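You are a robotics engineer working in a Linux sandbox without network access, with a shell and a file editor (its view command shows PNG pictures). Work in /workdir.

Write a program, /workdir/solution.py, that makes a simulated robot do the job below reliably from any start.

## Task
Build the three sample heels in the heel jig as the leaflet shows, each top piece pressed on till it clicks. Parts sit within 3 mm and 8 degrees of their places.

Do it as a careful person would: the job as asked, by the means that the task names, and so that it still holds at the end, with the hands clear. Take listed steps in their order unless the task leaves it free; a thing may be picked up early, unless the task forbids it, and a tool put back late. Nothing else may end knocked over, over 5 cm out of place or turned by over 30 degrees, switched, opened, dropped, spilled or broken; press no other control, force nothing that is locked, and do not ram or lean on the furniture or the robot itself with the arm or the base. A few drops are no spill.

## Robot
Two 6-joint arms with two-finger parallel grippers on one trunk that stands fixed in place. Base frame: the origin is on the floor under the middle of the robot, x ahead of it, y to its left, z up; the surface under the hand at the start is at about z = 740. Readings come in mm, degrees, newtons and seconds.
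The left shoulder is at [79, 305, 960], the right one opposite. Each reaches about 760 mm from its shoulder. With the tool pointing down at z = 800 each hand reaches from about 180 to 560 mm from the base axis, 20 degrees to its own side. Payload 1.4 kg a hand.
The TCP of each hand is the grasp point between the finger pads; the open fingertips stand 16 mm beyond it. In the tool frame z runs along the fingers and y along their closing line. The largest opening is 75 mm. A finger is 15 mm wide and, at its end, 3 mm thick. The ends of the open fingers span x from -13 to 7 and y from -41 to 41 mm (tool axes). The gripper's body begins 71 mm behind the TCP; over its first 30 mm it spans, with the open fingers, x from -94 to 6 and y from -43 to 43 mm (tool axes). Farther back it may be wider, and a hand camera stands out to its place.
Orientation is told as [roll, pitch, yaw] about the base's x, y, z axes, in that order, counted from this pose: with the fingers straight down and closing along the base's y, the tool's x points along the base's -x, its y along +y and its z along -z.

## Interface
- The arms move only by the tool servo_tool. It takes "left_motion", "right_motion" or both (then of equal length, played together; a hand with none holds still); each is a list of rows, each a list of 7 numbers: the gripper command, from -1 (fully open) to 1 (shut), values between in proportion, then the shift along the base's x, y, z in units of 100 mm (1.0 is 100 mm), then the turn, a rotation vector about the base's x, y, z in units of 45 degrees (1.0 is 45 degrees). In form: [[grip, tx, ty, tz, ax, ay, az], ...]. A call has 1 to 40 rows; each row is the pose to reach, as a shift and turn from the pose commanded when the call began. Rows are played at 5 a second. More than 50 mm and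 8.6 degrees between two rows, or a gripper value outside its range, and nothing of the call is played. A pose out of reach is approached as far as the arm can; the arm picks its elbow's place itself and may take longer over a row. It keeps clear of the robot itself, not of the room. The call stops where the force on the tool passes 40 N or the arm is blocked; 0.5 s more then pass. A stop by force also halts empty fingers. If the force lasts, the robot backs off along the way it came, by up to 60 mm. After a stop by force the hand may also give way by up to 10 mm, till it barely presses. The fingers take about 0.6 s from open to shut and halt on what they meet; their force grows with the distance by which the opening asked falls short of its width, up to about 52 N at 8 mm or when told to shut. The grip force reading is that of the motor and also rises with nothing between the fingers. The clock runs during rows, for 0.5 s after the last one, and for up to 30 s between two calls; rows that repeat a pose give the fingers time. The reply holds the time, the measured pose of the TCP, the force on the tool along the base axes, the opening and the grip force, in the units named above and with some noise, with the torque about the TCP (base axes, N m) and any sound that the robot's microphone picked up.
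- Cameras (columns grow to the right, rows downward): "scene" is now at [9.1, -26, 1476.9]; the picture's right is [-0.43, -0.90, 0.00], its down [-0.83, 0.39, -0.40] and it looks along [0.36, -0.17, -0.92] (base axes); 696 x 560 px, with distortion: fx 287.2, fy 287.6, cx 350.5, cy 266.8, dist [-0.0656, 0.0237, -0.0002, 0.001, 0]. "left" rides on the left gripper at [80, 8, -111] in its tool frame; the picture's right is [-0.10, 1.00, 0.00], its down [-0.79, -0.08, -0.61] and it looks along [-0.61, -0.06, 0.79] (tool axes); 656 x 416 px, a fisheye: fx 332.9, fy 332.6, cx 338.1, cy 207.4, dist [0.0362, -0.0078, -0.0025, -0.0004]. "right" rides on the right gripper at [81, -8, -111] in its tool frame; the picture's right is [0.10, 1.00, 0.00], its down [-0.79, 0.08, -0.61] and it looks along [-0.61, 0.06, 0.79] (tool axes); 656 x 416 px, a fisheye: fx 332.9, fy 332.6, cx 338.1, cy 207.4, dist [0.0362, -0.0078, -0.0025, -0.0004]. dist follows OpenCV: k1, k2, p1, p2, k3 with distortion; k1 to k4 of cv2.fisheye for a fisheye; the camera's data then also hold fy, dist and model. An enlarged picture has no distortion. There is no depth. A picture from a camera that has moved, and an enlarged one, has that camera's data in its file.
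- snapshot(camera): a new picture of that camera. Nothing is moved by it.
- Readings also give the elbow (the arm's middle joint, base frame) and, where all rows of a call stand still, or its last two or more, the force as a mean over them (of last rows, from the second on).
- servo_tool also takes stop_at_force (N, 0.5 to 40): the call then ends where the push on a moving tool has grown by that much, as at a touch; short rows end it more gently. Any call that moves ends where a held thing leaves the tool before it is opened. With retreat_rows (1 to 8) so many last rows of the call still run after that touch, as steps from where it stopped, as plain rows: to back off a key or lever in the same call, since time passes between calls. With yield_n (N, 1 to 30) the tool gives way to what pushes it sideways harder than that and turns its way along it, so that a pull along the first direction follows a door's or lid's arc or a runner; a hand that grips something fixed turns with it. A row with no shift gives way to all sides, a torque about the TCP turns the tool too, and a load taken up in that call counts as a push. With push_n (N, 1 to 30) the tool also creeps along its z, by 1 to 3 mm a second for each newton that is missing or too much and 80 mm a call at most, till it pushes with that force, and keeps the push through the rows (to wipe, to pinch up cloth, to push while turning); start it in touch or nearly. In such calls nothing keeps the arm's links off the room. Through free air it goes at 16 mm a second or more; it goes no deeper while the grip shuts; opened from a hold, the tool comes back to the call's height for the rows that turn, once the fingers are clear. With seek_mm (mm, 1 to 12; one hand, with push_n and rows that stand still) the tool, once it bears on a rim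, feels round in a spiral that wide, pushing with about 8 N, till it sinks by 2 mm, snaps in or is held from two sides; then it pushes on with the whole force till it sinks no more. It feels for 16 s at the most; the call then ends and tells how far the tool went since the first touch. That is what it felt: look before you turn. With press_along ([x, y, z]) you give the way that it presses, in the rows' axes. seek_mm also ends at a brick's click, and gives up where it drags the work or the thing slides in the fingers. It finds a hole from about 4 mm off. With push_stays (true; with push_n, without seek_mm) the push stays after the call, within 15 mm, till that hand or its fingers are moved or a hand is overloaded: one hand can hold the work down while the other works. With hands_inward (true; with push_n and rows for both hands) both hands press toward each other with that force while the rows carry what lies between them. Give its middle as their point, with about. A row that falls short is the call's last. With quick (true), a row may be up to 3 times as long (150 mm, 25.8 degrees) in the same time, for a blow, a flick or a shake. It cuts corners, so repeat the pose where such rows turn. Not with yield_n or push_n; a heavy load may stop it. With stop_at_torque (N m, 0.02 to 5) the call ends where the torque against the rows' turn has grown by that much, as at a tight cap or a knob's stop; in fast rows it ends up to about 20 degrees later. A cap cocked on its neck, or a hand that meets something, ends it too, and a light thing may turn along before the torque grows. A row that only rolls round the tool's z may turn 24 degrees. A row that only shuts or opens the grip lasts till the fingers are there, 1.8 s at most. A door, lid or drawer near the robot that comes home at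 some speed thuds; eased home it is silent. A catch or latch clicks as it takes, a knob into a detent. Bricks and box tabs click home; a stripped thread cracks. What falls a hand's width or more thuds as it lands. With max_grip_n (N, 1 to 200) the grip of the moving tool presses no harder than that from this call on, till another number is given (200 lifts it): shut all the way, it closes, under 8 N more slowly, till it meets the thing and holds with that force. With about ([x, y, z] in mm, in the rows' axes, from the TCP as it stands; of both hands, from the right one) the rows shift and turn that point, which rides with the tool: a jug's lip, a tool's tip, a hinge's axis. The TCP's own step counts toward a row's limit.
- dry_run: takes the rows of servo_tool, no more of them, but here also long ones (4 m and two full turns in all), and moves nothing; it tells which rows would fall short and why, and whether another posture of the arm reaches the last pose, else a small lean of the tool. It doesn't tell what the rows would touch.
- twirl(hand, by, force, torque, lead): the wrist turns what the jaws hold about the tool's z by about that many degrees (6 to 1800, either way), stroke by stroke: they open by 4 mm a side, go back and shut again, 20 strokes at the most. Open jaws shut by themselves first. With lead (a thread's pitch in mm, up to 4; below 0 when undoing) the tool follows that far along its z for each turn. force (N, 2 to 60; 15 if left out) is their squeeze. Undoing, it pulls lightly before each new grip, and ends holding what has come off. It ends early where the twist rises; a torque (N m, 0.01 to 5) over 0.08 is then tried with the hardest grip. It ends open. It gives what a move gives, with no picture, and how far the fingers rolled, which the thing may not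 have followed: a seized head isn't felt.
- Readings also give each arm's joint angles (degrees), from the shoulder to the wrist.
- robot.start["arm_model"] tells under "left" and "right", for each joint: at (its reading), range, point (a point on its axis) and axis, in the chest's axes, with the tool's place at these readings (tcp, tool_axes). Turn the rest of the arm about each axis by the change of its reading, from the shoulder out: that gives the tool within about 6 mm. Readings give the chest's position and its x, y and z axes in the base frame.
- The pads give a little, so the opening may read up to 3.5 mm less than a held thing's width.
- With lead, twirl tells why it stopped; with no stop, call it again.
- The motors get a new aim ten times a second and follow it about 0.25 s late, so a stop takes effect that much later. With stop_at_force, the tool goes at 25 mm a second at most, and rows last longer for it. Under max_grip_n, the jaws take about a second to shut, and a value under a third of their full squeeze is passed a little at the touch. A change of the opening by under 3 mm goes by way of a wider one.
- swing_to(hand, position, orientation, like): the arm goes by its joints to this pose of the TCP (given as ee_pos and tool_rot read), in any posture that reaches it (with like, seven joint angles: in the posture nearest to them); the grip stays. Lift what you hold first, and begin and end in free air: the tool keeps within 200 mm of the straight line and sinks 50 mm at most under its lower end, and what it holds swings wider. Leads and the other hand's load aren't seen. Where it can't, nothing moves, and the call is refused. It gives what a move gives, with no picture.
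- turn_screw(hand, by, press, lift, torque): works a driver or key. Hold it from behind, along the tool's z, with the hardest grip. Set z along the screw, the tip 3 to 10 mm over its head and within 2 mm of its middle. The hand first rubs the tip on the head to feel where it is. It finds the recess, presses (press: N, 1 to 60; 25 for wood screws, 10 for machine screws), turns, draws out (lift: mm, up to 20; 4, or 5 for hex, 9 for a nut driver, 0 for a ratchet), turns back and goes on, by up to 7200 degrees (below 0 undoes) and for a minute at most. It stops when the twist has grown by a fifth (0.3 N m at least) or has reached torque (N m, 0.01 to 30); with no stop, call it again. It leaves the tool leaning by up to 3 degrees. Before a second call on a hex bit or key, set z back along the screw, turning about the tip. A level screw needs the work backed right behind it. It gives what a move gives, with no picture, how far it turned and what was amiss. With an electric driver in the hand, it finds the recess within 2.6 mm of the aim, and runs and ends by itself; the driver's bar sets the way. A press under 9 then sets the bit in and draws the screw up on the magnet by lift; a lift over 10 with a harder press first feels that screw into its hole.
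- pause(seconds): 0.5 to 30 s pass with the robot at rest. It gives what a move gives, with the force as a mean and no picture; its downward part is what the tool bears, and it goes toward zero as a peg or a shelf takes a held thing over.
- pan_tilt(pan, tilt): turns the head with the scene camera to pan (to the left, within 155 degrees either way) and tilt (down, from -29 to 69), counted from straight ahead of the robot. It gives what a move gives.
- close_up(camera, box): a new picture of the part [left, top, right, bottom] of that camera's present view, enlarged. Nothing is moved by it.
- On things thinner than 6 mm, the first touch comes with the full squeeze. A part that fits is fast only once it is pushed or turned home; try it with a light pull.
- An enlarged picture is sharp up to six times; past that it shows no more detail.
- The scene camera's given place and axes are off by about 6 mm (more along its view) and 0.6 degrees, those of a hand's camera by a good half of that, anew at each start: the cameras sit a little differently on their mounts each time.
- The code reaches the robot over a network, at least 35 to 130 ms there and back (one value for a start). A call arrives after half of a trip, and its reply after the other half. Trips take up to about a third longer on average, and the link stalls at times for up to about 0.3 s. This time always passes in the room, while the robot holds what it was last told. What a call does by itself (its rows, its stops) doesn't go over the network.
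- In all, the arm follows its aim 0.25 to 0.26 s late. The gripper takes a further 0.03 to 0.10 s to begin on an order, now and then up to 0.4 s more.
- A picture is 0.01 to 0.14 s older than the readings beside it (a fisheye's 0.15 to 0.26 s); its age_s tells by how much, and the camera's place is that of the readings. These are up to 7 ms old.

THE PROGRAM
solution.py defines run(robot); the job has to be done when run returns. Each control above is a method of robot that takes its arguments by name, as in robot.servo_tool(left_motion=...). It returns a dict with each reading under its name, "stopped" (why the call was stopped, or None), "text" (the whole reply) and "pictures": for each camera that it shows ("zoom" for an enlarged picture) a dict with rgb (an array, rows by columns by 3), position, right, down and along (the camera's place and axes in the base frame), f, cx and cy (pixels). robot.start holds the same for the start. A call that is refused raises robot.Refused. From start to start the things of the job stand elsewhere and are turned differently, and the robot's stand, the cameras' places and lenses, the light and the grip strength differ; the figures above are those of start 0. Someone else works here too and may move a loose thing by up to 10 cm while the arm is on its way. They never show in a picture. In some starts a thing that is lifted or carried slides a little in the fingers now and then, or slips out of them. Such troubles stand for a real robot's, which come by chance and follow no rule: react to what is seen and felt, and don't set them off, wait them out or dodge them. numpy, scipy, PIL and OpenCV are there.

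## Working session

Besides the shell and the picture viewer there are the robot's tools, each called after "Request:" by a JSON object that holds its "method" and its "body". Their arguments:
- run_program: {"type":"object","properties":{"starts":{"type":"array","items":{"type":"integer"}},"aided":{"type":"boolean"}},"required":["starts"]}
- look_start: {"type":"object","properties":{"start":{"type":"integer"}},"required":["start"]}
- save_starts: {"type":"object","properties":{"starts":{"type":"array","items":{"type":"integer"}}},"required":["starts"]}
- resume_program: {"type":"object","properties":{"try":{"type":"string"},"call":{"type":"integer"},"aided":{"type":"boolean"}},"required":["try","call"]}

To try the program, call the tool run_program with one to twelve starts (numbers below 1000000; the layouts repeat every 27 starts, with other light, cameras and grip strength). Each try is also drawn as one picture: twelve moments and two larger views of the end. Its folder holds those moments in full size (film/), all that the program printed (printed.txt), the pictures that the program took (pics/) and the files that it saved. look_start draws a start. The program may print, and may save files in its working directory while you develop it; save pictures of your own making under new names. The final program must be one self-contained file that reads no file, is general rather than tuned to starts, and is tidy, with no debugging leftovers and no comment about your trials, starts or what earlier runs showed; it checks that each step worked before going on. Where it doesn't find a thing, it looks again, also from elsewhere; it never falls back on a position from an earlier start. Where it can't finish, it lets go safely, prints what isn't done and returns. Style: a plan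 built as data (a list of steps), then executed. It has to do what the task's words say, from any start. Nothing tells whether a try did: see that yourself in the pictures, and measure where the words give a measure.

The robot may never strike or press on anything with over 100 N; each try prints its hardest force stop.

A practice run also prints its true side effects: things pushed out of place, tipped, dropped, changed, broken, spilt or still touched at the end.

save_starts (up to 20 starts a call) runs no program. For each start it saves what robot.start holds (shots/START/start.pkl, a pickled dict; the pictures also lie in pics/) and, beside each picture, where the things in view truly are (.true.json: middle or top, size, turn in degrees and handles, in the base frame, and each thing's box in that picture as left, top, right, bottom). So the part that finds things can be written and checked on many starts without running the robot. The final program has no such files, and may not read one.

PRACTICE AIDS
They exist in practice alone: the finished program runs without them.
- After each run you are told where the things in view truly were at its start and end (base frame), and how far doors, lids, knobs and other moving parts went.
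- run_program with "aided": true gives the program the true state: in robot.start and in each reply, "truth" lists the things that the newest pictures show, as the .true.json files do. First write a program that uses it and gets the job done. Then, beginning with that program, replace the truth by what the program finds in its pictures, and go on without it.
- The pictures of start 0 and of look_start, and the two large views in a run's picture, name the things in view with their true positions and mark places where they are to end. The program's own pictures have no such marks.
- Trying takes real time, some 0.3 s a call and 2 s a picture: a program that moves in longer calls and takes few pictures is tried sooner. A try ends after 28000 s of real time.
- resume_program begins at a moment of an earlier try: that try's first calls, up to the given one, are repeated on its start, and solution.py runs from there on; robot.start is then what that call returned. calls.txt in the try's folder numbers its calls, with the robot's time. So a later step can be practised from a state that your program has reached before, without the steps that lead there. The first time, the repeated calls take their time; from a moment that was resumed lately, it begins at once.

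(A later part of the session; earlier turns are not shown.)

Request:
{"method": "run_program", "body": {"starts": [20,21,22,23,24,25,26]}}

```text
start 20: the program ran to its end; ended at 898 s after 441 calls; force stops 0; side effects: none; picture: runs/033_start20/film.png
truly, at the start (base frame, mm): low heel seat middle [640.0, 336.0, 758.0], turned 11.0 degrees; large lift middle [426.0, 400.0, 744.0], turned -13.0 degrees; middling lift middle [706.0, 164.0, 744.0], turned -103.0 degrees; medium heel seat middle [450.0, -107.0, 762.0], turned -178.0 degrees; large lift middle [647.0, -360.0, 744.0], turned -90.0 degrees; middling lift middle [527.0, 450.0, 744.0], turned -100.0 degrees; small lift middle [412.0, 161.0, 744.0], turned 12.0 degrees; high heel seat middle [704.0, 7.0, 766.0], turned 50.0 degrees; large lift middle [376.0, 29.0, 744.0], turned -4.0 degrees; middling lift middle [539.0, -445.0, 744.0], turned 70.0 degrees; small lift middle [541.0, -303.0, 744.0], turned -26.0 degrees; tiny lift middle [481.0, 291.0, 744.0], turned -130.0 degrees; top piece middle [450.0, 42.0, 744.0], turned -97.0 degrees; top piece middle [626.0, -175.0, 744.0], turned -20.0 degrees; top piece middle [340.0, 198.0, 744.0], turned -120.0 degrees
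truly, at the end (base frame, mm): low heel seat middle [573.0, 145.0, 766.0], turned -90.0 degrees; large lift middle [573.0, 144.0, 767.0], turned -90.0 degrees; middling lift middle [572.0, 61.0, 775.0], turned -91.0 degrees; medium heel seat middle [574.0, 60.0, 770.0], turned -91.0 degrees; large lift middle [573.0, 60.0, 767.0], turned -91.0 degrees; middling lift middle [572.0, 145.0, 775.0], turned -90.0 degrees; small lift middle [570.0, -25.0, 783.0], turned -90.0 degrees; high heel seat middle [573.0, -25.0, 774.0], turned -90.0 degrees; large lift middle [571.0, -25.0, 767.0], turned -90.0 degrees; middling lift middle [571.0, -25.0, 775.0], turned -90.0 degrees; small lift middle [571.0, 61.0, 783.0], turned -91.0 degrees; tiny lift middle [569.0, -25.0, 791.0], turned -89.0 degrees; top piece middle [570.0, 145.0, 784.0], turned -91.0 degrees; top piece middle [570.0, 60.0, 792.0], turned -91.0 degrees; top piece middle [568.0, -25.0, 800.0], turned -90.0 degrees
The three heels are built.

start 21: the program ran to its end; ended at 933 s after 477 calls; force stops 0; side effects: none; picture: runs/033_start21/film.png
truly, at the start (base frame, mm): low heel seat middle [416.0, 101.0, 758.0], turned -106.0 degrees; large lift middle [481.0, 484.0, 744.0], turned -126.0 degrees; middling lift middle [398.0, 220.0, 744.0], turned 58.0 degrees; medium heel seat middle [604.0, -179.0, 762.0], turned 135.0 degrees; large lift middle [732.0, -289.0, 744.0], turned -178.0 degrees; middling lift middle [477.0, 392.0, 744.0], turned -38.0 degrees; small lift middle [625.0, 237.0, 744.0], turned -142.0 degrees; high heel seat middle [455.0, -223.0, 766.0], turned 36.0 degrees; large lift middle [628.0, 78.0, 744.0], turned -85.0 degrees; middling lift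 middle [407.0, -121.0, 744.0], turned -103.0 degrees; small lift middle [391.0, -352.0, 744.0], turned 107.0 degrees; tiny lift middle [547.0, 247.0, 744.0], turned -3.0 degrees; top piece middle [310.0, -68.0, 744.0], turned -5.0 degrees; top piece middle [333.0, 27.0, 744.0], turned -106.0 degrees; top piece middle [314.0, 125.0, 744.0], turned -103.0 degrees
truly, at the end (base frame, mm): low heel seat middle [523.0, 145.0, 766.0], turned -91.0 degrees; large lift middle [522.0, 144.0, 767.0], turned -91.0 degrees; middling lift middle [521.0, -25.0, 775.0], turned -90.0 degrees; medium heel seat middle [524.0, 61.0, 770.0], turned -90.0 degrees; large lift middle [522.0, -26.0, 767.0], turned -90.0 degrees; middling lift middle [521.0, 144.0, 775.0], turned -91.0 degrees; small lift middle [521.0, 60.0, 783.0], turned -90.0 degrees; high heel seat middle [523.0, -26.0, 774.0], turned -91.0 degrees; large lift middle [523.0, 61.0, 767.0], turned -91.0 degrees; middling lift middle [522.0, 61.0, 775.0], turned -90.0 degrees; small lift middle [521.0, -26.0, 783.0], turned -91.0 degrees; tiny lift middle [520.0, -26.0, 791.0], turned -91.0 degrees; top piece middle [520.0, 145.0, 784.0], turned -90.0 degrees; top piece middle [520.0, 61.0, 792.0], turned -91.0 degrees; top piece middle [519.0, -26.0, 800.0], turned -91.0 degrees
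The three heels are built.

start 22: the program ran to its end; ended at 376 s after 231 calls; force stops 0; side effects: none; picture: runs/033_start22/film.png
truly, at the start (base frame, mm): low heel seat middle [351.0, 345.0, 758.0], turned -72.0 degrees; large lift middle [321.0, 635.0, 744.0], turned -117.0 degrees; middling lift middle [515.0, 446.0, 744.0], turned -139.0 degrees; medium heel seat middle [618.0, -113.0, 762.0], turned 102.0 degrees; large lift middle [698.0, -213.0, 744.0], turned -39.0 degrees; middling lift middle [281.0, 178.0, 744.0], turned -55.0 degrees; small lift middle [365.0, 240.0, 744.0], turned 83.0 degrees; high heel seat middle [615.0, 164.0, 766.0], turned -71.0 degrees; large lift middle [347.0, -133.0, 744.0], turned -8.0 degrees; middling lift middle [526.0, -209.0, 744.0], turned -159.0 degrees; small lift middle [316.0, -260.0, 744.0], turned -27.0 degrees; tiny lift middle [547.0, 355.0, 744.0], turned 62.0 degrees; top piece middle [589.0, 81.0, 744.0], turned -66.0 degrees; top piece middle [526.0, -124.0, 744.0], turned -108.0 degrees; top piece middle [303.0, -48.0, 744.0], turned 70.0 degrees
truly, at the end (base frame, mm): low heel seat middle [473.0, 195.0, 766.0], turned -90.0 degrees; large lift middle [321.0, 635.0, 744.0], turned -117.0 degrees; middling lift middle [515.0, 445.0, 744.0], turned -139.0 degrees; medium heel seat middle [473.0, 110.0, 770.0], turned -90.0 degrees; large lift middle [698.0, -213.0, 744.0], turned -39.0 degrees; middling lift middle [281.0, 178.0, 744.0], turned -55.0 degrees; small lift middle [365.0, 240.0, 744.0], turned 83.0 degrees; high heel seat middle [477.0, 436.0, 773.0], turned -107.0 degrees; large lift middle [347.0, -133.0, 744.0], turned -8.0 degrees; middling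 lift middle [526.0, -209.0, 744.0], turned -159.0 degrees; small lift middle [316.0, -260.0, 744.0], turned -27.0 degrees; tiny lift middle [547.0, 355.0, 744.0], turned 62.0 degrees; top piece middle [375.0, 450.0, 744.0], turned -105.0 degrees; top piece middle [526.0, -124.0, 744.0], turned -108.0 degrees; top piece middle [303.0, -48.0, 744.0], turned 70.0 degrees
Trouble: the left arm was stopped (stopped in row 13 (left hand): the held thing left the tool).
Trouble: the left arm does not reach so far.
Trouble: the left arm does not reach so far.
Trouble: the left arm does not reach so far.
Trouble: the left arm does not reach so far.
Not done: the high heel seat of the HIGH heel.
Not done: the large lift of the LOW heel.
Not done: the large lift of the MEDIUM heel.
Not done: the large lift of the HIGH heel.
Not done: the middling lift of the LOW heel.
Not done: the middling lift of the MEDIUM heel.
Not done: the middling lift of the HIGH heel.
Not done: the small lift of the MEDIUM heel.
Not done: the small lift of the HIGH heel.
Not done: the tiny lift of the HIGH heel.
Not done: the black top piece of the LOW heel.
Not done: the grey top piece of the MEDIUM heel.
Not done: the orange top piece of the HIGH heel.

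start 23: the program ran to its end; ended at 885 s after 450 calls; force stops 0; side effects: none; picture: runs/033_start23/film.png
truly, at the start (base frame, mm): low heel seat middle [310.0, 167.0, 758.0], turned -25.0 degrees; large lift middle [602.0, 409.0, 744.0], turned -114.0 degrees; middling lift middle [320.0, 437.0, 744.0], turned 99.0 degrees; medium heel seat middle [366.0, -232.0, 762.0], turned 91.0 degrees; large lift middle [459.0, -232.0, 744.0], turned -146.0 degrees; middling lift middle [265.0, 73.0, 744.0], turned -140.0 degrees; small lift middle [524.0, 176.0, 744.0], turned -10.0 degrees; high heel seat middle [487.0, -347.0, 766.0], turned 18.0 degrees; large lift middle [214.0, -124.0, 744.0], turned -35.0 degrees; middling lift middle [270.0, -23.0, 744.0], turned -154.0 degrees; small lift middle [259.0, -303.0, 744.0], turned 27.0 degrees; tiny lift middle [524.0, -86.0, 744.0], turned -94.0 degrees; top piece middle [257.0, -211.0, 744.0], turned -64.0 degrees; top piece middle [377.0, -511.0, 744.0], turned -7.0 degrees; top piece middle [286.0, 253.0, 744.0], turned 55.0 degrees; leaflet middle [720.0, -7.0, 873.0], turned -96.0 degrees
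truly, at the end (base frame, mm): low heel seat middle [423.0, 95.0, 766.0], turned -89.0 degrees; large lift middle [422.0, 10.0, 767.0], turned -90.0 degrees; middling lift middle [422.0, -75.0, 775.0], turned -90.0 degrees; medium heel seat middle [423.0, 10.0, 770.0], turned -90.0 degrees; large lift middle [423.0, 95.0, 767.0], turned -89.0 degrees; middling lift middle [422.0, 10.0, 775.0], turned -90.0 degrees; small lift middle [420.0, 10.0, 783.0], turned -91.0 degrees; high heel seat middle [424.0, -74.0, 774.0], turned -90.0 degrees; large lift middle [423.0, -74.0, 767.0], turned -90.0 degrees; middling lift middle [422.0, 95.0, 775.0], turned -89.0 degrees; small lift middle [421.0, -75.0, 783.0], turned -90.0 degrees; tiny lift middle [421.0, -74.0, 791.0], turned -90.0 degrees; top piece middle [421.0, 95.0, 784.0], turned -89.0 degrees; top piece middle [420.0, 10.0, 792.0], turned -90.0 degrees; top piece middle [419.0, -74.0, 800.0], turned -91.0 degrees
The three heels are built.

start 24: the program ran to its end; ended at 991 s after 482 calls; force stops 0; side effects: none; picture: runs/033_start24/film.png
truly, at the start (base frame, mm): low heel seat middle [265.0, 137.0, 758.0], turned 129.0 degrees; large lift middle [281.0, 331.0, 744.0], turned -113.0 degrees; middling lift middle [449.0, 494.0, 744.0], turned 126.0 degrees; medium heel seat middle [271.0, -408.0, 762.0], turned 172.0 degrees; large lift middle [376.0, -245.0, 744.0], turned 150.0 degrees; middling lift middle [566.0, 135.0, 744.0], turned 111.0 degrees; small lift middle [248.0, -5.0, 744.0], turned 163.0 degrees; high heel seat middle [224.0, -286.0, 766.0], turned -135.0 degrees; large lift middle [334.0, 23.0, 744.0], turned -23.0 degrees; middling lift middle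 [453.0, -396.0, 744.0], turned -148.0 degrees; small lift middle [262.0, -85.0, 744.0], turned -171.0 degrees; tiny lift middle [522.0, 388.0, 744.0], turned 53.0 degrees; top piece middle [544.0, -102.0, 744.0], turned -26.0 degrees; top piece middle [526.0, 8.0, 744.0], turned -55.0 degrees; top piece middle [385.0, 255.0, 744.0], turned -77.0 degrees
truly, at the end (base frame, mm): low heel seat middle [423.0, 94.0, 766.0], turned -90.0 degrees; large lift middle [422.0, -75.0, 767.0], turned -89.0 degrees; middling lift middle [422.0, -75.0, 775.0], turned -89.0 degrees; medium heel seat middle [423.0, 11.0, 770.0], turned -90.0 degrees; large lift middle [423.0, 95.0, 767.0], turned -90.0 degrees; middling lift middle [421.0, 95.0, 775.0], turned -90.0 degrees; small lift middle [421.0, -75.0, 783.0], turned -90.0 degrees; high heel seat middle [423.0, -75.0, 774.0], turned -90.0 degrees; large lift middle [422.0, 10.0, 767.0], turned -90.0 degrees; middling lift middle [421.0, 10.0, 775.0], turned -90.0 degrees; small lift middle [420.0, 11.0, 783.0], turned -90.0 degrees; tiny lift middle [420.0, -75.0, 791.0], turned -90.0 degrees; top piece middle [421.0, 94.0, 784.0], turned -90.0 degrees; top piece middle [419.0, 11.0, 792.0], turned -90.0 degrees; top piece middle [419.0, -75.0, 800.0], turned -89.0 degrees
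Trouble: the left arm fell short of a pose.
Trouble: the large lift is not where it was.
The three heels are built.

start 25: the program ran to its end; ended at 876 s after 433 calls; force stops 0; side effects: none; picture: runs/033_start25/film.png
truly, at the start (base frame, mm): low heel seat middle [405.0, 412.0, 758.0], turned -84.0 degrees; large lift middle [229.0, 11.0, 744.0], turned 119.0 degrees; middling lift middle [224.0, 164.0, 744.0], turned -35.0 degrees; medium heel seat middle [625.0, -406.0, 762.0], turned -107.0 degrees; large lift middle [314.0, -413.0, 744.0], turned -39.0 degrees; middling lift middle [665.0, 249.0, 744.0], turned -44.0 degrees; small lift middle [382.0, 112.0, 744.0], turned -151.0 degrees; high heel seat middle [263.0, -105.0, 766.0], turned -104.0 degrees; large lift middle [235.0, -201.0, 744.0], turned 128.0 degrees; middling lift middle [481.0, -472.0, 744.0], turned -61.0 degrees; small lift middle [217.0, -393.0, 744.0], turned 68.0 degrees; tiny lift middle [557.0, -67.0, 744.0], turned 118.0 degrees; top piece middle [400.0, -322.0, 744.0], turned -175.0 degrees; top piece middle [574.0, -154.0, 744.0], turned 8.0 degrees; top piece middle [536.0, 161.0, 744.0], turned 19.0 degrees
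truly, at the end (base frame, mm): low heel seat middle [423.0, -5.0, 766.0], turned -90.0 degrees; large lift middle [423.0, -175.0, 767.0], turned -90.0 degrees; middling lift middle [422.0, -90.0, 775.0], turned -91.0 degrees; medium heel seat middle [424.0, -90.0, 770.0], turned -91.0 degrees; large lift middle [422.0, -6.0, 767.0], turned -90.0 degrees; middling lift middle [422.0, -175.0, 775.0], turned -90.0 degrees; small lift middle [421.0, -90.0, 783.0], turned -91.0 degrees; high heel seat middle [423.0, -175.0, 774.0], turned -91.0 degrees; large lift middle [423.0, -90.0, 767.0], turned -91.0 degrees; middling lift middle [422.0, -5.0, 775.0], turned -89.0 degrees; small lift middle [421.0, -175.0, 783.0], turned -90.0 degrees; tiny lift middle [420.0, -175.0, 791.0], turned -90.0 degrees; top piece middle [421.0, -5.0, 784.0], turned -89.0 degrees; top piece middle [420.0, -90.0, 792.0], turned -90.0 degrees; top piece middle [419.0, -175.0, 800.0], turned -89.0 degrees
The three heels are built.

start 26: the program ran to its end; ended at 822 s after 426 calls; force stops 0; side effects: none; picture: runs/033_start26/film.png
truly, at the start (base frame, mm): low heel seat middle [363.0, 218.0, 758.0], turned -13.0 degrees; large lift middle [576.0, -144.0, 744.0], turned -57.0 degrees; middling lift middle [396.0, 372.0, 744.0], turned -175.0 degrees; medium heel seat middle [290.0, -283.0, 762.0], turned -76.0 degrees; large lift middle [570.0, -438.0, 744.0], turned -133.0 degrees; middling lift middle [325.0, -92.0, 744.0], turned 43.0 degrees; small lift middle [229.0, 115.0, 744.0], turned 161.0 degrees; high heel seat middle [337.0, -396.0, 766.0], turned 95.0 degrees; large lift middle [585.0, -27.0, 744.0], turned -160.0 degrees; middling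 lift middle [578.0, -252.0, 744.0], turned -20.0 degrees; small lift middle [247.0, -200.0, 744.0], turned -176.0 degrees; tiny lift middle [548.0, 274.0, 744.0], turned -137.0 degrees; top piece middle [215.0, -388.0, 744.0], turned 83.0 degrees; top piece middle [244.0, -123.0, 744.0], turned 3.0 degrees; top piece middle [489.0, 132.0, 744.0], turned -101.0 degrees
truly, at the end (base frame, mm): low heel seat middle [424.0, -5.0, 766.0], turned -90.0 degrees; large lift middle [423.0, -4.0, 767.0], turned -90.0 degrees; middling lift middle [422.0, -5.0, 775.0], turned -89.0 degrees; medium heel seat middle [424.0, -90.0, 770.0], turned -90.0 degrees; large lift middle [423.0, -90.0, 767.0], turned -90.0 degrees; middling lift middle [421.0, -176.0, 775.0], turned -90.0 degrees; small lift middle [420.0, -176.0, 783.0], turned -90.0 degrees; high heel seat middle [423.0, -176.0, 774.0], turned -90.0 degrees; large lift middle [422.0, -175.0, 767.0], turned -90.0 degrees; middling lift middle [422.0, -89.0, 775.0], turned -90.0 degrees; small lift middle [421.0, -90.0, 783.0], turned -89.0 degrees; tiny lift middle [420.0, -176.0, 791.0], turned -91.0 degrees; top piece middle [421.0, -5.0, 784.0], turned -90.0 degrees; top piece middle [420.0, -90.0, 792.0], turned -88.0 degrees; top piece middle [419.0, -176.0, 800.0], turned -90.0 degrees
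Trouble: the black top piece is not where it was.
The three heels are built.
```

```bash
cd /workdir/runs/033_start22; ls film; ls pics | grep png | tail -42 | tr '\n' ' '; echo; tail -n +120 calls.txt | cut -c1-110 | head -115 | awk '{printf "%s | ", $0} NR%3==0{print ""}'
```

```text
00_0s.png
01_40s.png
02_60s.png
03_96s.png
04_127s.png
05_165s.png
06_202s.png
07_247s.png
08_272s.png
09_307s.png
10_341s.png
11_376s.png
198_zoom.png 199_zoom.png 200_zoom.png 201_zoom.png 202_zoom.png 205_scene.png 206_zoom.png 207_zoom.png 208_zoom.png 209_zoom.png 210_zoom.png 211_zoom.png 214_scene.png 215_zoom.png 216_zoom.png 217_zoom.png 218_zoom.png 219_zoom.png 220_zoom.png 222_left.png 228_scene.png 229_zoom.png 230_zoom.png 231_zoom.png 232_zoom.png 233_zoom.png 234_zoom.png 237_scene.png 238_zoom.png 239_zoom.png 240_zoom.png 241_zoom.png 242_zoom.png 243_zoom.png 246_scene.png 247_zoom.png 248_zoom.png 249_zoom.png 250_zoom.png 251_zoom.png 252_zoom.png 254_left.png 
120 247.1 s close_up | 121 247.2 s close_up | 122 247.3 s close_up | 
123 247.3 s close_up | 124 247.4 s close_up | 125 247.5 s close_up | 
126 250.8 s pan_tilt | 127 251.8 s pause | 128 251.9 s snapshot | 
129 251.9 s close_up | 130 252.0 s close_up | 131 252.1 s close_up | 
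132 252.2 s close_up | 133 252.2 s close_up | 134 252.3 s close_up | 
135 261.0 s servo_tool | 136 261.1 s snapshot | 137 265.2 s servo_tool | 
138 269.8 s servo_tool | 139 271.0 s pan_tilt | 140 272.1 s pause | 
141 272.1 s snapshot | 142 272.2 s close_up | 143 272.3 s close_up | 
144 272.3 s close_up | 145 272.4 s close_up | 146 272.5 s close_up | 
147 272.6 s close_up | 148 281.3 s pan_tilt | 149 282.3 s pause | 
150 282.4 s snapshot | 151 282.4 s close_up | 152 282.5 s close_up | 
153 282.6 s close_up | 154 282.7 s close_up | 155 282.8 s close_up | 
156 282.9 s close_up | 157 286.4 s pan_tilt | 158 287.5 s pause | 
159 287.5 s snapshot | 160 287.6 s close_up | 161 287.7 s close_up | 
162 287.7 s close_up | 163 287.8 s close_up | 164 287.9 s close_up | 
165 288.0 s close_up | 166 296.3 s servo_tool | 167 296.3 s snapshot | 
168 300.2 s servo_tool | 169 304.8 s servo_tool | 170 306.0 s pan_tilt | 
171 307.1 s pause | 172 307.1 s snapshot | 173 307.2 s close_up | 
174 307.3 s close_up | 175 307.3 s close_up | 176 307.4 s close_up | 
177 307.5 s close_up | 178 307.5 s close_up | 179 317.3 s pan_tilt | 
180 318.4 s pause | 181 318.4 s snapshot | 182 318.5 s close_up | 
183 318.6 s close_up | 184 318.6 s close_up | 185 318.7 s close_up | 
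186 318.8 s close_up | 187 318.8 s close_up | 188 322.4 s pan_tilt | 
189 323.4 s pause | 190 323.5 s snapshot | 191 323.6 s close_up | 
192 323.6 s close_up | 193 323.7 s close_up | 194 323.8 s close_up | 
195 323.8 s close_up | 196 323.9 s close_up | 197 332.3 s servo_tool | 
198 332.4 s snapshot | 199 336.5 s servo_tool | 200 341.1 s servo_tool | 
201 342.3 s pan_tilt | 202 343.4 s pause | 203 343.4 s snapshot | 
204 343.7 s close_up | 205 343.8 s close_up | 206 343.8 s close_up | 
207 343.9 s close_up | 208 344.0 s close_up | 209 344.0 s close_up | 
210 351.7 s pan_tilt | 211 352.8 s pause | 212 352.8 s snapshot | 
213 352.9 s close_up | 214 352.9 s close_up | 215 353.0 s close_up | 
216 353.1 s close_up | 217 353.1 s close_up | 218 353.2 s close_up | 
219 356.8 s pan_tilt | 220 357.9 s pause | 221 357.9 s snapshot | 
222 358.0 s close_up | 223 358.1 s close_up | 224 358.1 s close_up | 
225 358.2 s close_up | 226 358.3 s close_up | 227 358.4 s close_up | 
228 367.1 s servo_tool | 229 367.1 s snapshot | 230 371.3 s servo_tool | 
231 375.9 s servo_tool | 
```

View /workdir/runs/033_start22/film.png

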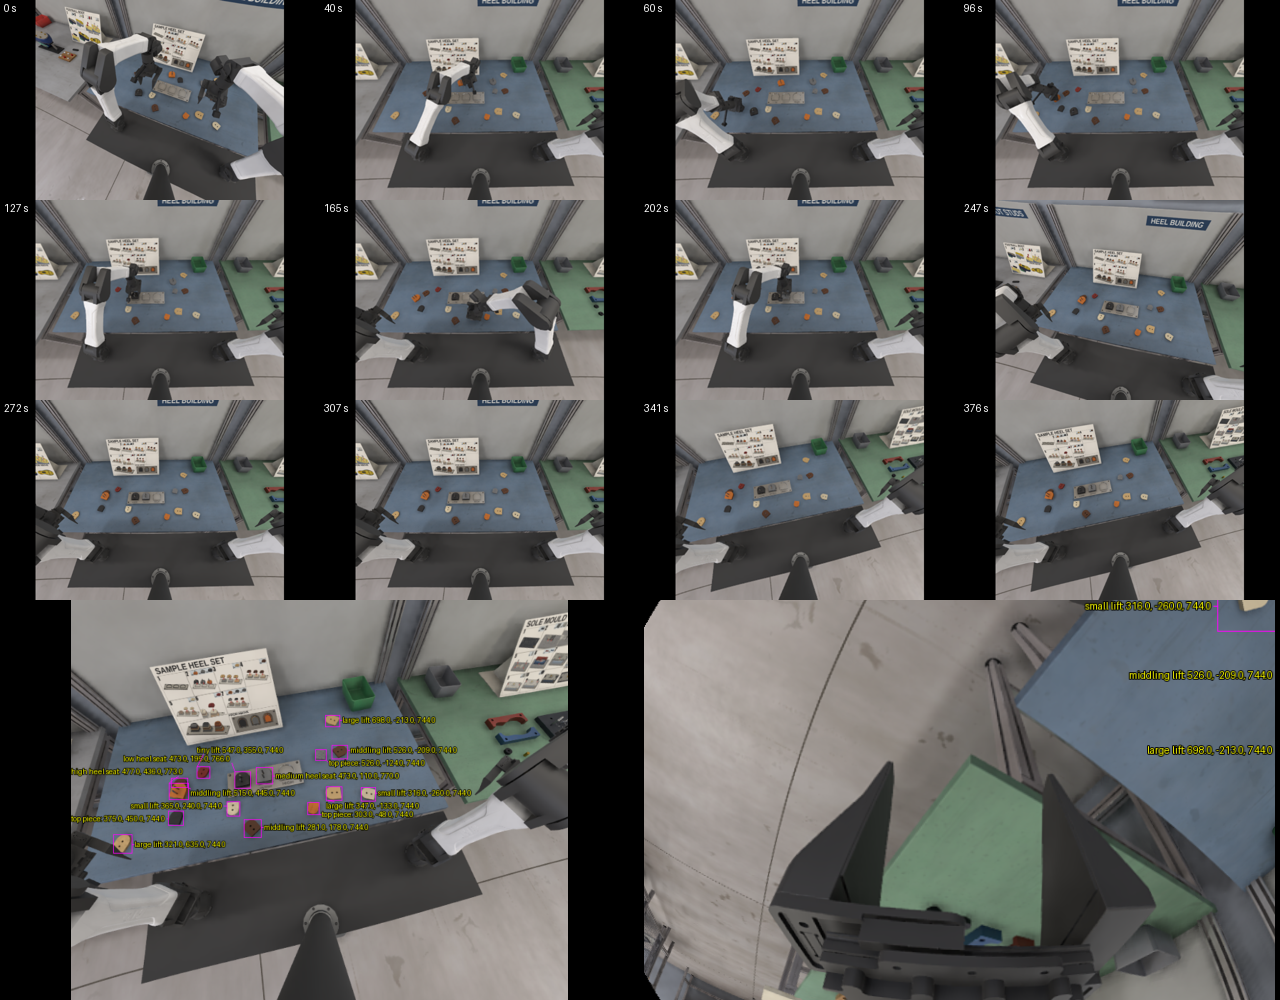

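```bash
cd /workdir; ls; ls dev dev/src; wc -l dev/src/*; cat runs/033_start22/printed.txt; ls runs/033_start22 runs/033_start22/pics | head -100
```

```text
dev
pics
runs
shots
solution.py
start0
dev:
__pycache__
base0.py
build.py
cal0.py
cal1.py
cal2.py
cal3.py
cal4.py
cal5.py
cal6.py
cal7.py
cal8.py
cam0.py
ctx.sh
ed.py
kin.py
lib.py
lib_027.py
lib_030.py
lib_031.py
lib_a.py
lib_b.py
lib_c.py
lib_q.py
plot.py
rep.sh
sheet.py
solution_dev_032.py
src
src_024
src_027
src_030
src_031
src_032
stat1.py
t_cmp.py
t_cmp2.py
t_dump.py
t_err.py
t_groove.py
t_home.py
t_leaf.py
t_load.py
t_merit.py
t_pick.py
t_plan.py
t_pocket.py
t_replay.py
t_replay2.py
t_show.py
t_sight.py
t_sight2.py
t_sight3.py
t_sight4.py
t_sight5.py
t_survey.py
t_way.py
t_zone.py
x_caps.py
x_case.py
x_drag.py
x_heads.py
x_joint.py
x_noise.py
x_pinch.py
x_plate.py
x_ribs.py
x_survey.py

dev/src:
10_base.py
15_dev.py
20_models.py
30_vision.py
35_leaflet.py
40_arm.py
50_bench.py
60_routes.py
70_job.py
  121 dev/src/10_base.py
   20 dev/src/15_dev.py
  186 dev/src/20_models.py
  264 dev/src/30_vision.py
   33 dev/src/35_leaflet.py
  306 dev/src/40_arm.py
  151 dev/src/50_bench.py
  164 dev/src/60_routes.py
  415 dev/src/70_job.py
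 1660 total
Trouble: the left arm was stopped (stopped in row 13 (left hand): the held thing left the tool).
Trouble: the left arm does not reach so far.
Trouble: the left arm does not reach so far.
Trouble: the left arm does not reach so far.
Trouble: the left arm does not reach so far.
Not done: the high heel seat of the HIGH heel.
Not done: the large lift of the LOW heel.
Not done: the large lift of the MEDIUM heel.
Not done: the large lift of the HIGH heel.
Not done: the middling lift of the LOW heel.
Not done: the middling lift of the MEDIUM heel.
Not done: the middling lift of the HIGH heel.
Not done: the small lift of the MEDIUM heel.
Not done: the small lift of the HIGH heel.
Not done: the tiny lift of the HIGH heel.
Not done: the black top piece of the LOW heel.
Not done: the grey top piece of the MEDIUM heel.
Not done: the orange top piece of the HIGH heel.
runs/033_start22:
calls.txt
film
film.png
pics
printed.txt
solution.py

runs/033_start22/pics:
000_left.json
000_left.png
000_right.json
000_right.png
000_scene.json
000_scene.png
002_left.json
002_left.png
003_zoom.json
003_zoom.png
005_right.json
005_right.png
006_zoom.json
006_zoom.png
013_scene.json
013_scene.png
014_zoom.json
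014_zoom.png
015_zoom.json
015_zoom.png
016_zoom.json
016_zoom.png
017_zoom.json
017_zoom.png
018_zoom.json
018_zoom.png
019_zoom.json
019_zoom.png
020_zoom.json
020_zoom.png
023_zoom.json
023_zoom.png
025_zoom.json
025_zoom.png
032_zoom.json
032_zoom.png
041_zoom.json
041_zoom.png
043_zoom.json
043_zoom.png
050_zoom.json
050_zoom.png
060_zoom.json
060_zoom.png
062_zoom.json
062_zoom.png
068_zoom.json
068_zoom.png
071_zoom.json
071_zoom.png
073_zoom.json
073_zoom.png
078_zoom.json
078_zoom.png
082_zoom.json
082_zoom.png
085_zoom.json
085_zoom.png
092_zoom.json
092_zoom.png
101_zoom.json
101_zoom.png
103_zoom.json
103_zoom.png
109_zoom.json
109_zoom.png
112_zoom.json
112_zoom.png
114_zoom.json
114_zoom.png
118_zoom.json
118_zoom.png
121_zoom.json
121_zoom.png
123_zoom.json
123_zoom.png
132_scene.json
132_scene.png
133_zoom.json
133_zoom.png
134_zoom.json
134_zoom.png
135_zoom.json
135_zoom.png
136_zoom.json
136_zoom.png
137_zoom.json
137_zoom.png
138_zoom.json
138_zoom.png
141_scene.json
```

```bash
cd /workdir/dev; cat src/70_job*
```

```text
# ------------------------------------------------------------------------------------------ job

PARKED = {'left': hand_pose((150, 520, 935), 60, 0), 'right': hand_pose((150, -520, 935), -60, 0)}
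HEAD_TURNS = [(0, 58), (12, 52), (-12, 64)]
# Where each hand's camera goes to search the table: x and y of the left hand, mirrored for the right.
LOOKOUTS = [(430, 60), (560, 200), (330, 120), (330, 400), (520, 460)]
TROUBLES_A_STEP, MOVES_A_STEP, TRIES_AT_ENTRY = 5, 16, 12
# The play of a seat in its pocket (z, x, y, yaw) and of a lift on its pins (x, y, yaw).
SEAT_PLAY, LIFT_PLAY = (0.25, 0.7, 0.7, 1.0), (0.3, 0.3, 1.5)
# How far above a held part's bottom the fingertips have to be for it to go into its place.
LOWEST_TIPS = {'seat': 3.0, 'thread': -2.5, 'cap': -0.3}
# How far below the pocket's rim or the pins' tips a part's bottom is once it has gone in.
SUNK = {'seat': 2.2, 'thread': 3.0, 'cap': 1.8}
# How a part may have slid in the fingers (x, pitch, yaw), and by how much it commonly does.
SLIPS = ([(0, 0, 0), (3, 0, 0), (-3, 0, 0), (7, 0, 0), (-7, 0, 0)],
         [(0, 10, 0), (0, -10, 0), (0, 18, 0), (0, -18, 0), (0, 0, 15), (0, 0, -15)])
USUAL_SLIP = np.array([3.0, 2.0, 1.5, 2.0, 3.0, 4.0])
# Where a part's place may truly be, from where it is seen.
AIMS = np.array(list(product(np.arange(-4, 4.1, 0.25), np.arange(-2.5, 2.6, 0.25))))


def hover_over(hand, height):
    """A pose above this one, drawn back as far as the camera needs to see what is under the fingers."""
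    return pose((*(-45 * hand[:2, 2]), height)) @ hand


def bounds(form, place, growth=1.0):
    return moved(place, column(growth * form.outline, 0, form.top))


class Job:
    def __init__(self, robot):
        self.robot = robot
        self.arms = {side: Arm(robot, side) for side in SIDES}
        self.bench = Bench()
        self.router = Router(self.bench, self.arms)

    # Finding things

    def park(self, arm):
        if not arm.parked:
            arm.opening = arm.opening if arm.load else WIDEST
            arm.travel(PARKED[arm.side], self.bench)
            arm.parked = True

    def take_arm(self, side):
        for arm in self.arms.values():
            if arm.side != side:
                self.park(arm)
        return self.arms[side]

    def scan(self, pan, tilt):
        """Looks for the jig and the missing parts with the head turned this way."""
        self.robot.pan_tilt(pan=pan, tilt=tilt)
        self.robot.pause(seconds=0.5)
        overview = Picture(self.robot.snapshot(camera='scene')['pictures']['scene'])

        def zoom(points):
            box = overview.box(moved(inverse(overview.pose), points), 0)
            return Picture(self.robot.close_up(camera='scene', box=box)['pictures']['zoom'])

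        if self.bench.jig is None:
            self.bench.find_jig(overview, zoom)
        if self.bench.jig is not None:
            self.bench.find_parts([(zoom(rectangle(*tile, TABLE)), tile) for tile in TILES], 1.0)

    def survey(self):
        """Finds the jig and the loose parts with the head camera; the hand cameras search for what it misses."""
        for arm in self.arms.values():
            self.park(arm)
        self.bench.loose = [part for part in self.bench.loose if part.pose[2, 3] > PLATE]
        for pan, tilt in HEAD_TURNS:
            if self.bench.missing():
                self.scan(pan, tilt)
        if self.bench.jig is None:
            raise Trouble('the jig was not found')
        for side, (x, y) in product(SIDES, LOOKOUTS):
            if self.bench.missing():
                y *= np.sign(ARM_FOOT[side][1])
                arm = self.take_arm(side)
                arm.travel(hand_pose((x, y, 900), np.degrees(np.arctan2(y - ARM_FOOT[side][1], x)), 0), self.bench)
                self.bench.find_parts([(arm.look(), ((x - 150, y - 190), (x + 210, y + 190)))], 10.0)
        if not os.path.exists('bench.pkl'): pickle.dump((self.bench.jig, self.bench.bare.astype(np.float16), self.bench.far_from_fixtures.astype(np.float16), [(p.form.name, p.pose) for p in self.bench.loose]), open('bench.pkl', 'wb'))  #dev

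    def sight(self, arm, part):
        """Looks at a loose part, and learns from it where the hand is."""
        form, doubt = part.form, np.hypot(arm.doubt[0], part.doubt)
        picture = arm.look(bounds(form, part.pose, 1 + doubt / 10))
        heels = [(other.form, arm.camera() @ other.pose) for other in self.bench.built()]
        DEV['tag'] = 'sight ' + form.name  #dev
        found = fit(picture, lambda x: [(form, arm.camera(x[:6]) @ part.pose @ lying(0, 0, x[6]))],
                    (doubt, doubt, *arm.doubt[2:], 1.5 + 0.4 * part.doubt), arm.screens() + heels)
        dev_dump(picture, 'sight', form, arm.camera() @ part.pose, arm.camera(found.values[:6]) @ part.pose @ lying(0, 0, found.values[6]), arm.gap, inverse(arm.mount), found.quality)  #dev
        note('sight', form.name, found.values, found.quality, found.merit)  #dev
        if found.quality < 0.65:
            raise Trouble(f'the {form.name} is not where it was')
        share = 1.0 if length(found.values[:2]) > 3 * doubt else (part.doubt / doubt)**2
        shift = np.r_[share * found.values[:2], 0]
        arm.correct(found.values[:6] - np.r_[shift, 0, 0, 0])
        part.pose, part.doubt = pose(-shift) @ part.pose @ lying(0, 0, found.values[6]), 1.0

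    def sight_load(self, arm, picture):
        """Finds how the part sits between the fingers. Of fits that are much alike, the least slip is believed."""
        load, seen, best = arm.load, inverse(arm.mount), Fit(None)
        DEV['tag'] = 'load'  #dev

        def fitted(shift, pitch, yaw):
            guess = pose((shift, 0, 0), (0, pitch, yaw))
            found = fit(picture, lambda x: [(load.form, seen @ load.pose @ guess @ pose(x[:3], x[3:]))],
                        (3, 3, 2, 2, 4, 5), arm.screens()[:1])
            slip = guess @ pose(found.values[:3], found.values[3:])
            surprise = length(np.r_[slip[:3, 3], turn_of(slip)] / USUAL_SLIP)
            return Fit(slip, found.quality, found.merit - 0.02 * surprise)

        # A part turned edge-on fits any edge, so one seen from low down is turned only if the shifts fit poorly.
        from_above = inverse(seen @ load.pose)[2, 3] > 60
        for slips in SLIPS:
            if arm.holds() and (from_above or best.quality < 0.72):
                best = max(best, *(fitted(*slip) for slip in slips), key=lambda found: found.merit)
        if best.quality < 0.5:
            raise Trouble(f'the {load.form.name} is not in the fingers as it should be')
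        dev_dump(picture, 'load', load.form, seen @ load.pose, seen @ load.pose @ best.values, arm.gap, seen, best.quality)  #dev
        note('load', np.r_[best.values[:3, 3], turn_of(best.values)], best.quality, best.merit, 'gap', arm.gap)  #dev
        load.pose = load.pose @ best.values

    def sight_pocket(self, arm, pocket):
        """Looks at a pocket, its stack and the hand's load, and learns where the hand is."""
        bench, stack = self.bench, self.bench.stacks[pocket]
        middle = np.array(POCKETS[pocket])
        points = [moved(bench.jig, rectangle(middle - (52, 34), middle + (40, 34), 0))]
        points += [bounds(part.form, bench.jig @ part.pose, 0.5) for part in stack[:1]]
        points += [bounds(arm.load.form, arm.load_pose())] if arm.load else []
        picture = arm.look(np.vstack(points), 4 * arm.doubt[0] + 6)
        if arm.load:
            self.sight_load(arm, picture)

        def bodies(x):
            jig = arm.camera(x[:6]) @ bench.jig
            seat = nudged(jig @ lying(*middle, 0, POCKET_FLOOR + x[6]), x[7:10])
            return [(JIG, jig)] + [(part.form, nudged(seat @ layer(n), x[7 + 3 * n:]) if n else seat)
                                   for n, part in enumerate(stack)]

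        neighbours = [(part.form, arm.camera() @ part.pose) for part in bench.built(but=pocket)]
        DEV['tag'] = 'pocket ' + pocket  #dev
        spread = (*arm.doubt, *SEAT_PLAY, *LIFT_PLAY * len(stack[1:]))
        found = fit_turned(picture, bodies, spread, arm.screens() + neighbours)
        note('pocket', pocket, found.values[:10], found.quality, found.merit)  #dev
        if found.quality < 0.5:
            raise Trouble(f'the {pocket} pocket was not seen')
        back = inverse(arm.camera(found.values[:6]) @ bench.jig)
        for part, (_, place) in zip(stack, bodies(found.values)[1:]):
            part.pose = back @ place
        arm.correct(found.values[:6])
        if stack: note('  stack', *[np.r_[p.pose[:3, 3], yaw_of(p.pose)] for p in stack])  #dev
        return picture

    def misfit(self, arm, pocket):
        """Looks how the load stands to its place in the pocket: its pose, seen from there."""
        self.sight_pocket(arm, pocket)
        return inverse(self.bench.jig @ self.bench.place_for(pocket)) @ arm.load_pose()

    # Handling parts

    def approach(self, arm, part, grasp):
        """Brings the open fingers close over their places on a loose part."""
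        form = part.form
        arm.opening = grasp.opening
        arm.travel(hover_over(part.pose @ grasp.pose, max(55, form.top + 30)), self.bench)
        if not arm.measured and grasp.width:
            arm.measure_mount()
        self.sight(arm, part)
        heights = (form.top + 22, form.height + 8)
        for _ in range(4):
            arm.move(*(raised(part.pose @ grasp.pose, height) for height in heights))
            self.sight(arm, part)
            miss = (inverse(part.pose @ grasp.pose) @ raised(arm.true_pose(), -heights[-1]))[:3, 3]
            if abs(miss[1]) < np.clip((grasp.opening - grasp.width) / 4, 2, 3.5) and length(miss) < 6:
                return
            heights = heights[-1:]

    def pick(self, arm, part, grasp):
        form = part.form
        self.approach(arm, part, grasp)
        target = moved(part.pose @ grasp.pose, PAD)
        for _ in range(3):
            arm.lower(PAD, target)
            miss = moved(arm.true_pose(), PAD) - target
            if miss[2] < 1.2:
                break
        note(' DOWN', miss)  #dev
        if miss[2] > 3.5:
            raise Trouble(f'the fingers did not get down to the {form.name}')
        held = inverse(arm.true_pose()) @ part.pose
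        held[1, 3] = inverse(grasp.pose)[1, 3]
        self.bench.loose.remove(part)
        arm.load, arm.grasp = Part(form, held), grasp
        for force in (GENTLE_GRIP, FULL_GRIP):
            arm.grip(0, force)
            if not grasp.width - 10 < arm.gap < grasp.width + 4:
                arm.load = None
                arm.grip(grasp.opening)
                raise Trouble(f'the fingers did not close on the {form.name}')

    def draw(self, arm, part, route):
        """Draws a far part nearer with a fingertip."""
        way = (route.spot - part.pose)[:3, 3]
        self.approach(arm, part, route.grasp)
        arm.lower(TIP, moved(part.pose @ route.grasp.pose, TIP) - (0, 0, 4), touching=True)
        arm.wipe(TIP, 3 if part.form.pins else 2, way)
        arm.move(raised(arm.true_pose(), 30))
        self.survey()

    def release(self, arm, rise):
        """Stops pressing, lets go, and draws the open fingers up."""
        arm.load = None
        with suppress(Trouble):
            arm.press(PAD, 0)
        arm.grip(arm.gap + 14)
        arm.move(raised(arm.true_pose(), rise))

    def put_down(self, arm, spot):
        """Lowers the load onto a spot of the table until the hand feels it there, and lets go."""
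        load = arm.load
        arm.travel(hover_over(spot @ arm.grasp.pose, 35), self.bench)
        with suppress(Trouble):
            self.sight_load(arm, arm.look(bounds(load.form, arm.load_pose()), 25))
        arm.move(raised(spot @ arm.grasp.pose, 12))
        for depth in (5, 10, 15, 20):
            target = moved(spot @ arm.grasp.pose, PAD) - (0, 0, depth)
            arm.lower(PAD, target, touching=True)
            if moved(arm.true_pose(), PAD)[2] > target[2] + 3:
                break
        place = arm.load_pose()
        note(' PUT', place[:3, 3], depth, tilt_of(place))  #dev
        self.bench.loose.append(Part(load.form, lying(*place[:2, 3], yaw_of(place), TABLE), arm.doubt[0]))
        self.release(arm, load.form.top + 15)

    def line_up(self, arm, step, height):
        """Brings the load level over its place in the pocket, at this height."""
        def goal(rise):
            return raised(self.bench.jig @ self.bench.place_for(step.pocket), rise) @ inverse(arm.load.pose)

        arm.travel(hover_over(goal(height), 16), self.bench)
        self.sight_pocket(arm, step.pocket)
        tips = moved(inverse(arm.load.pose), Fingers(arm.gap).rings[:, 0].reshape(-1, 3))
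        note(' TIPS', tips[:, 2].min(), tips.mean(0))  #dev
        if tips[:, 2].min() < LOWEST_TIPS[step.action]:
            raise Trouble(f'the {step.form.name} is held too low')
        for _ in range(4):
            arm.move(goal(height))
            off = self.misfit(arm, step.pocket)
            note(' OFF', off[:3, 3] - (0, 0, height), turn_of(off))  #dev
            if length(off[:2, 3]) < 5 and length(turn_of(off)) < 1.5:
                return

    def enter(self, arm, step, entry):
        """Lowers the load, again and again with a better aim, till it goes in; then brings it home."""
        def has_sunk():
            note(' IN', attempt, off[:3, 3] - (0, 0, entry), turn_of(off), 'wish', wish)  #dev
            return arm.clicked or off[2, 3] < entry - SUNK[step.action] and length(off[:2, 3]) < 3.5

        odds, bias = (1 + length(AIMS / (0.8, 0.5))**2)**-2, np.zeros(2)
        for attempt in range(TRIES_AT_ENTRY):
            wish = AIMS[odds.argmax()]
            target = (self.bench.jig @ self.bench.place_for(step.pocket) @ (*wish, entry - 7, 1))[:3]
            arm.lower(arm.load.pose[:3, 3], target + (*bias, 0), run_up=18, touching=True)
            bias -= (0.8 if attempt < 2 else 0.5) * (arm.load_pose()[:3, 3] - target)[:2]
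            off = self.misfit(arm, step.pocket)
            if not has_sunk() and length(off[:2, 3] - wish) < 1.4:
                arm.press(arm.load.pose[:3, 3], 5)
                off = self.misfit(arm, step.pocket)
                odds *= 1 - 0.85 * np.exp(-length(AIMS - off[:2, 3])**2)
            if has_sunk():
                if self.press_on(arm) if step.action == 'cap' else self.slide_home(arm, step.pocket, off[2, 3], entry):
                    return
            if length(turn_of(off)) > 4:
                self.line_up(arm, step, entry + 12)
        raise Trouble(f'the {step.form.name} did not go in')

    def slide_home(self, arm, pocket, height, entry):
        """Lowers a load that seems to have gone in, and tells whether it has gone on down."""
        for push in (3, 8, 14):
            if height > 2:
                arm.lower(arm.load.pose[:3, 3], arm.load_pose()[:3, 3] - (0, 0, height + push), touching=True)
                off = self.misfit(arm, pocket)
                height = off[2, 3]
                note(' HOME', off[:3, 3], turn_of(off))  #dev
                if height > max(entry - 7, 3):
                    note('!! NOT IN')  #dev
                    return False
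        return True

    @staticmethod
    def press_on(arm):
        """Presses the top piece harder and harder, and tells whether it has clicked."""
        for force in (6, 10, 15):
            if not arm.clicked:
                arm.press(arm.load.pose[:3, 3], force)
        if not arm.clicked: note('!! NO CLICK')  #dev
        return arm.clicked

    def check(self, arm, pocket):
        """Looks whether the part that was let go last lies in its place; if not, it counts as loose."""
        stack = self.bench.stacks[pocket]
        part = stack[-1]
        picture = self.sight_pocket(arm, pocket)
        place = self.bench.jig @ part.pose
        DEV['tag'] = 'check'  #dev
        found = fit(picture, lambda x: [(part.form, arm.camera() @ place @ pose(x[:3], x[3:]))], (2, 2, 3, 3, 3, 2),
                    arm.screens() + [(other.form, arm.camera() @ self.bench.jig @ other.pose) for other in stack[:-1]])
        note(' CHECK', found.values, found.quality, found.merit)  #dev
        if found.quality > 0.6 and (length(found.values[:3]) > 3.5 or length(found.values[3:]) > 6):
            self.bench.loose.append(Part(stack.pop().form, place @ pose(found.values[:3], found.values[3:])))
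            raise Trouble(f'the {part.form.name} does not lie in its place')

    def insert(self, arm, step):
        pocket, stack = step.pocket, self.bench.stacks[step.pocket]
        entry = stack[0].form.pins + (stack[0].pose - self.bench.place_for(pocket))[2, 3] if stack else RIM
        self.line_up(arm, step, entry + 12)
        arm.clicked = False
        try:
            self.enter(arm, step, entry)
        except Trouble:
            # A top piece that has clicked must be let go, or the whole heel would be lifted with it.
            if not arm.clicked:
                raise
        stack.append(Part(step.form, self.bench.place_for(pocket)))
        self.release(arm, max(entry, step.form.top) + 12)
        if not arm.clicked:
            self.check(arm, pocket)

    # Steps

    def next_move(self, step):
        """The part to move next for this step, with its route; nothing if the step is done."""
        if step.action == 'fetch':
            shut_in = self.router.shut_in()
            moves = (self.router.next_move([part], pocket_of(part.form), direct=False) for part in shut_in)
            return next((move for move in moves if move[1]), None)
        if any(part.form is step.form for part in self.bench.stacks[step.pocket]):
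            return None
        parts = [part for part in self.bench.loose if part.form is step.form]
        astray = [part for part in parts if part.pose[2, 3] > PLATE]
        part, route = self.router.next_move(astray or parts, step.pocket)
        if not route:
            raise Trouble(f'the {step.form.name} is out of reach' if parts else f'the {step.form.name} was not found')
        return part, route

    def let_go(self, arm):
        """Frees the hand: what it holds is put down on a free spot."""
        if arm.load and arm.holds():
            form, things = arm.load.form, self.bench.around()
            finishes = self.router.finishes(form, pocket_of(form))
            route = self.router.detour([Route(0.0, arm.side, arm.grasp)], finishes, things)
            if not route:
                raise Trouble(f'there is no free spot for the {form.name}')
            self.put_down(arm, route.spot)
        arm.load = None

    def recover(self):
        for arm in self.arms.values():
            if not arm.parked:
                self.router.failures[arm.side].append(arm.goal)
            self.let_go(arm)
            arm.forget()
        self.survey()

    def carry_out(self, step):
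        """Moves parts till the step is done, and starts afresh after a trouble. Tells whether it was done."""
        troubles, unsure = 0, self.bench.jig is None
        self.router.failures = {side: [] for side in SIDES}
        for _ in range(MOVES_A_STEP):
            try:
                if unsure:
                    self.recover()
                move, unsure = self.next_move(step), False
                if not move:
                    return True
                part, route = move
                note('== STEP', 'HOOK' * route.hooked, step.action, step.pocket, part.form.name, route.side, yaw_of(route.grasp.pose @ FINGERS_DOWN), tilt_of(route.grasp.pose @ FINGERS_DOWN), part.pose[:2, 3], route.spot is not None and route.spot[:2, 3], route.cost, 't', self.arms[route.side].reply['t'])  #dev
                arm = self.take_arm(route.side)
                if route.hooked:
                    self.draw(arm, part, route)
                elif route.spot is None:
                    self.pick(arm, part, route.grasp)
                    self.insert(arm, step)
                else:
                    self.pick(arm, part, route.grasp)
                    self.put_down(arm, route.spot)
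            except (Trouble, self.robot.Refused) as trouble:
                print(f'Trouble: {trouble}.')
                note('!! TROUBLE', str(trouble))  #dev
                troubles, unsure = troubles + 1, True
                if troubles == TROUBLES_A_STEP:
                    break
        return False

    def stand_clear(self):
        for arm in self.arms.values():
            for _ in range(3):
                with suppress(Trouble, self.robot.Refused):
                    self.let_go(arm)
                    self.park(arm)


def run(robot):
    job = Job(robot)
    left = list(PLAN)
    while left and (job.carry_out(left[0]) or left[0].action == 'fetch'):
        del left[0]
    job.stand_clear()
    for step in left:
        print(f'Not done: the {step.form.name} of the {step.pocket} heel.')
    if not left:
        print('The three heels are built.')
```

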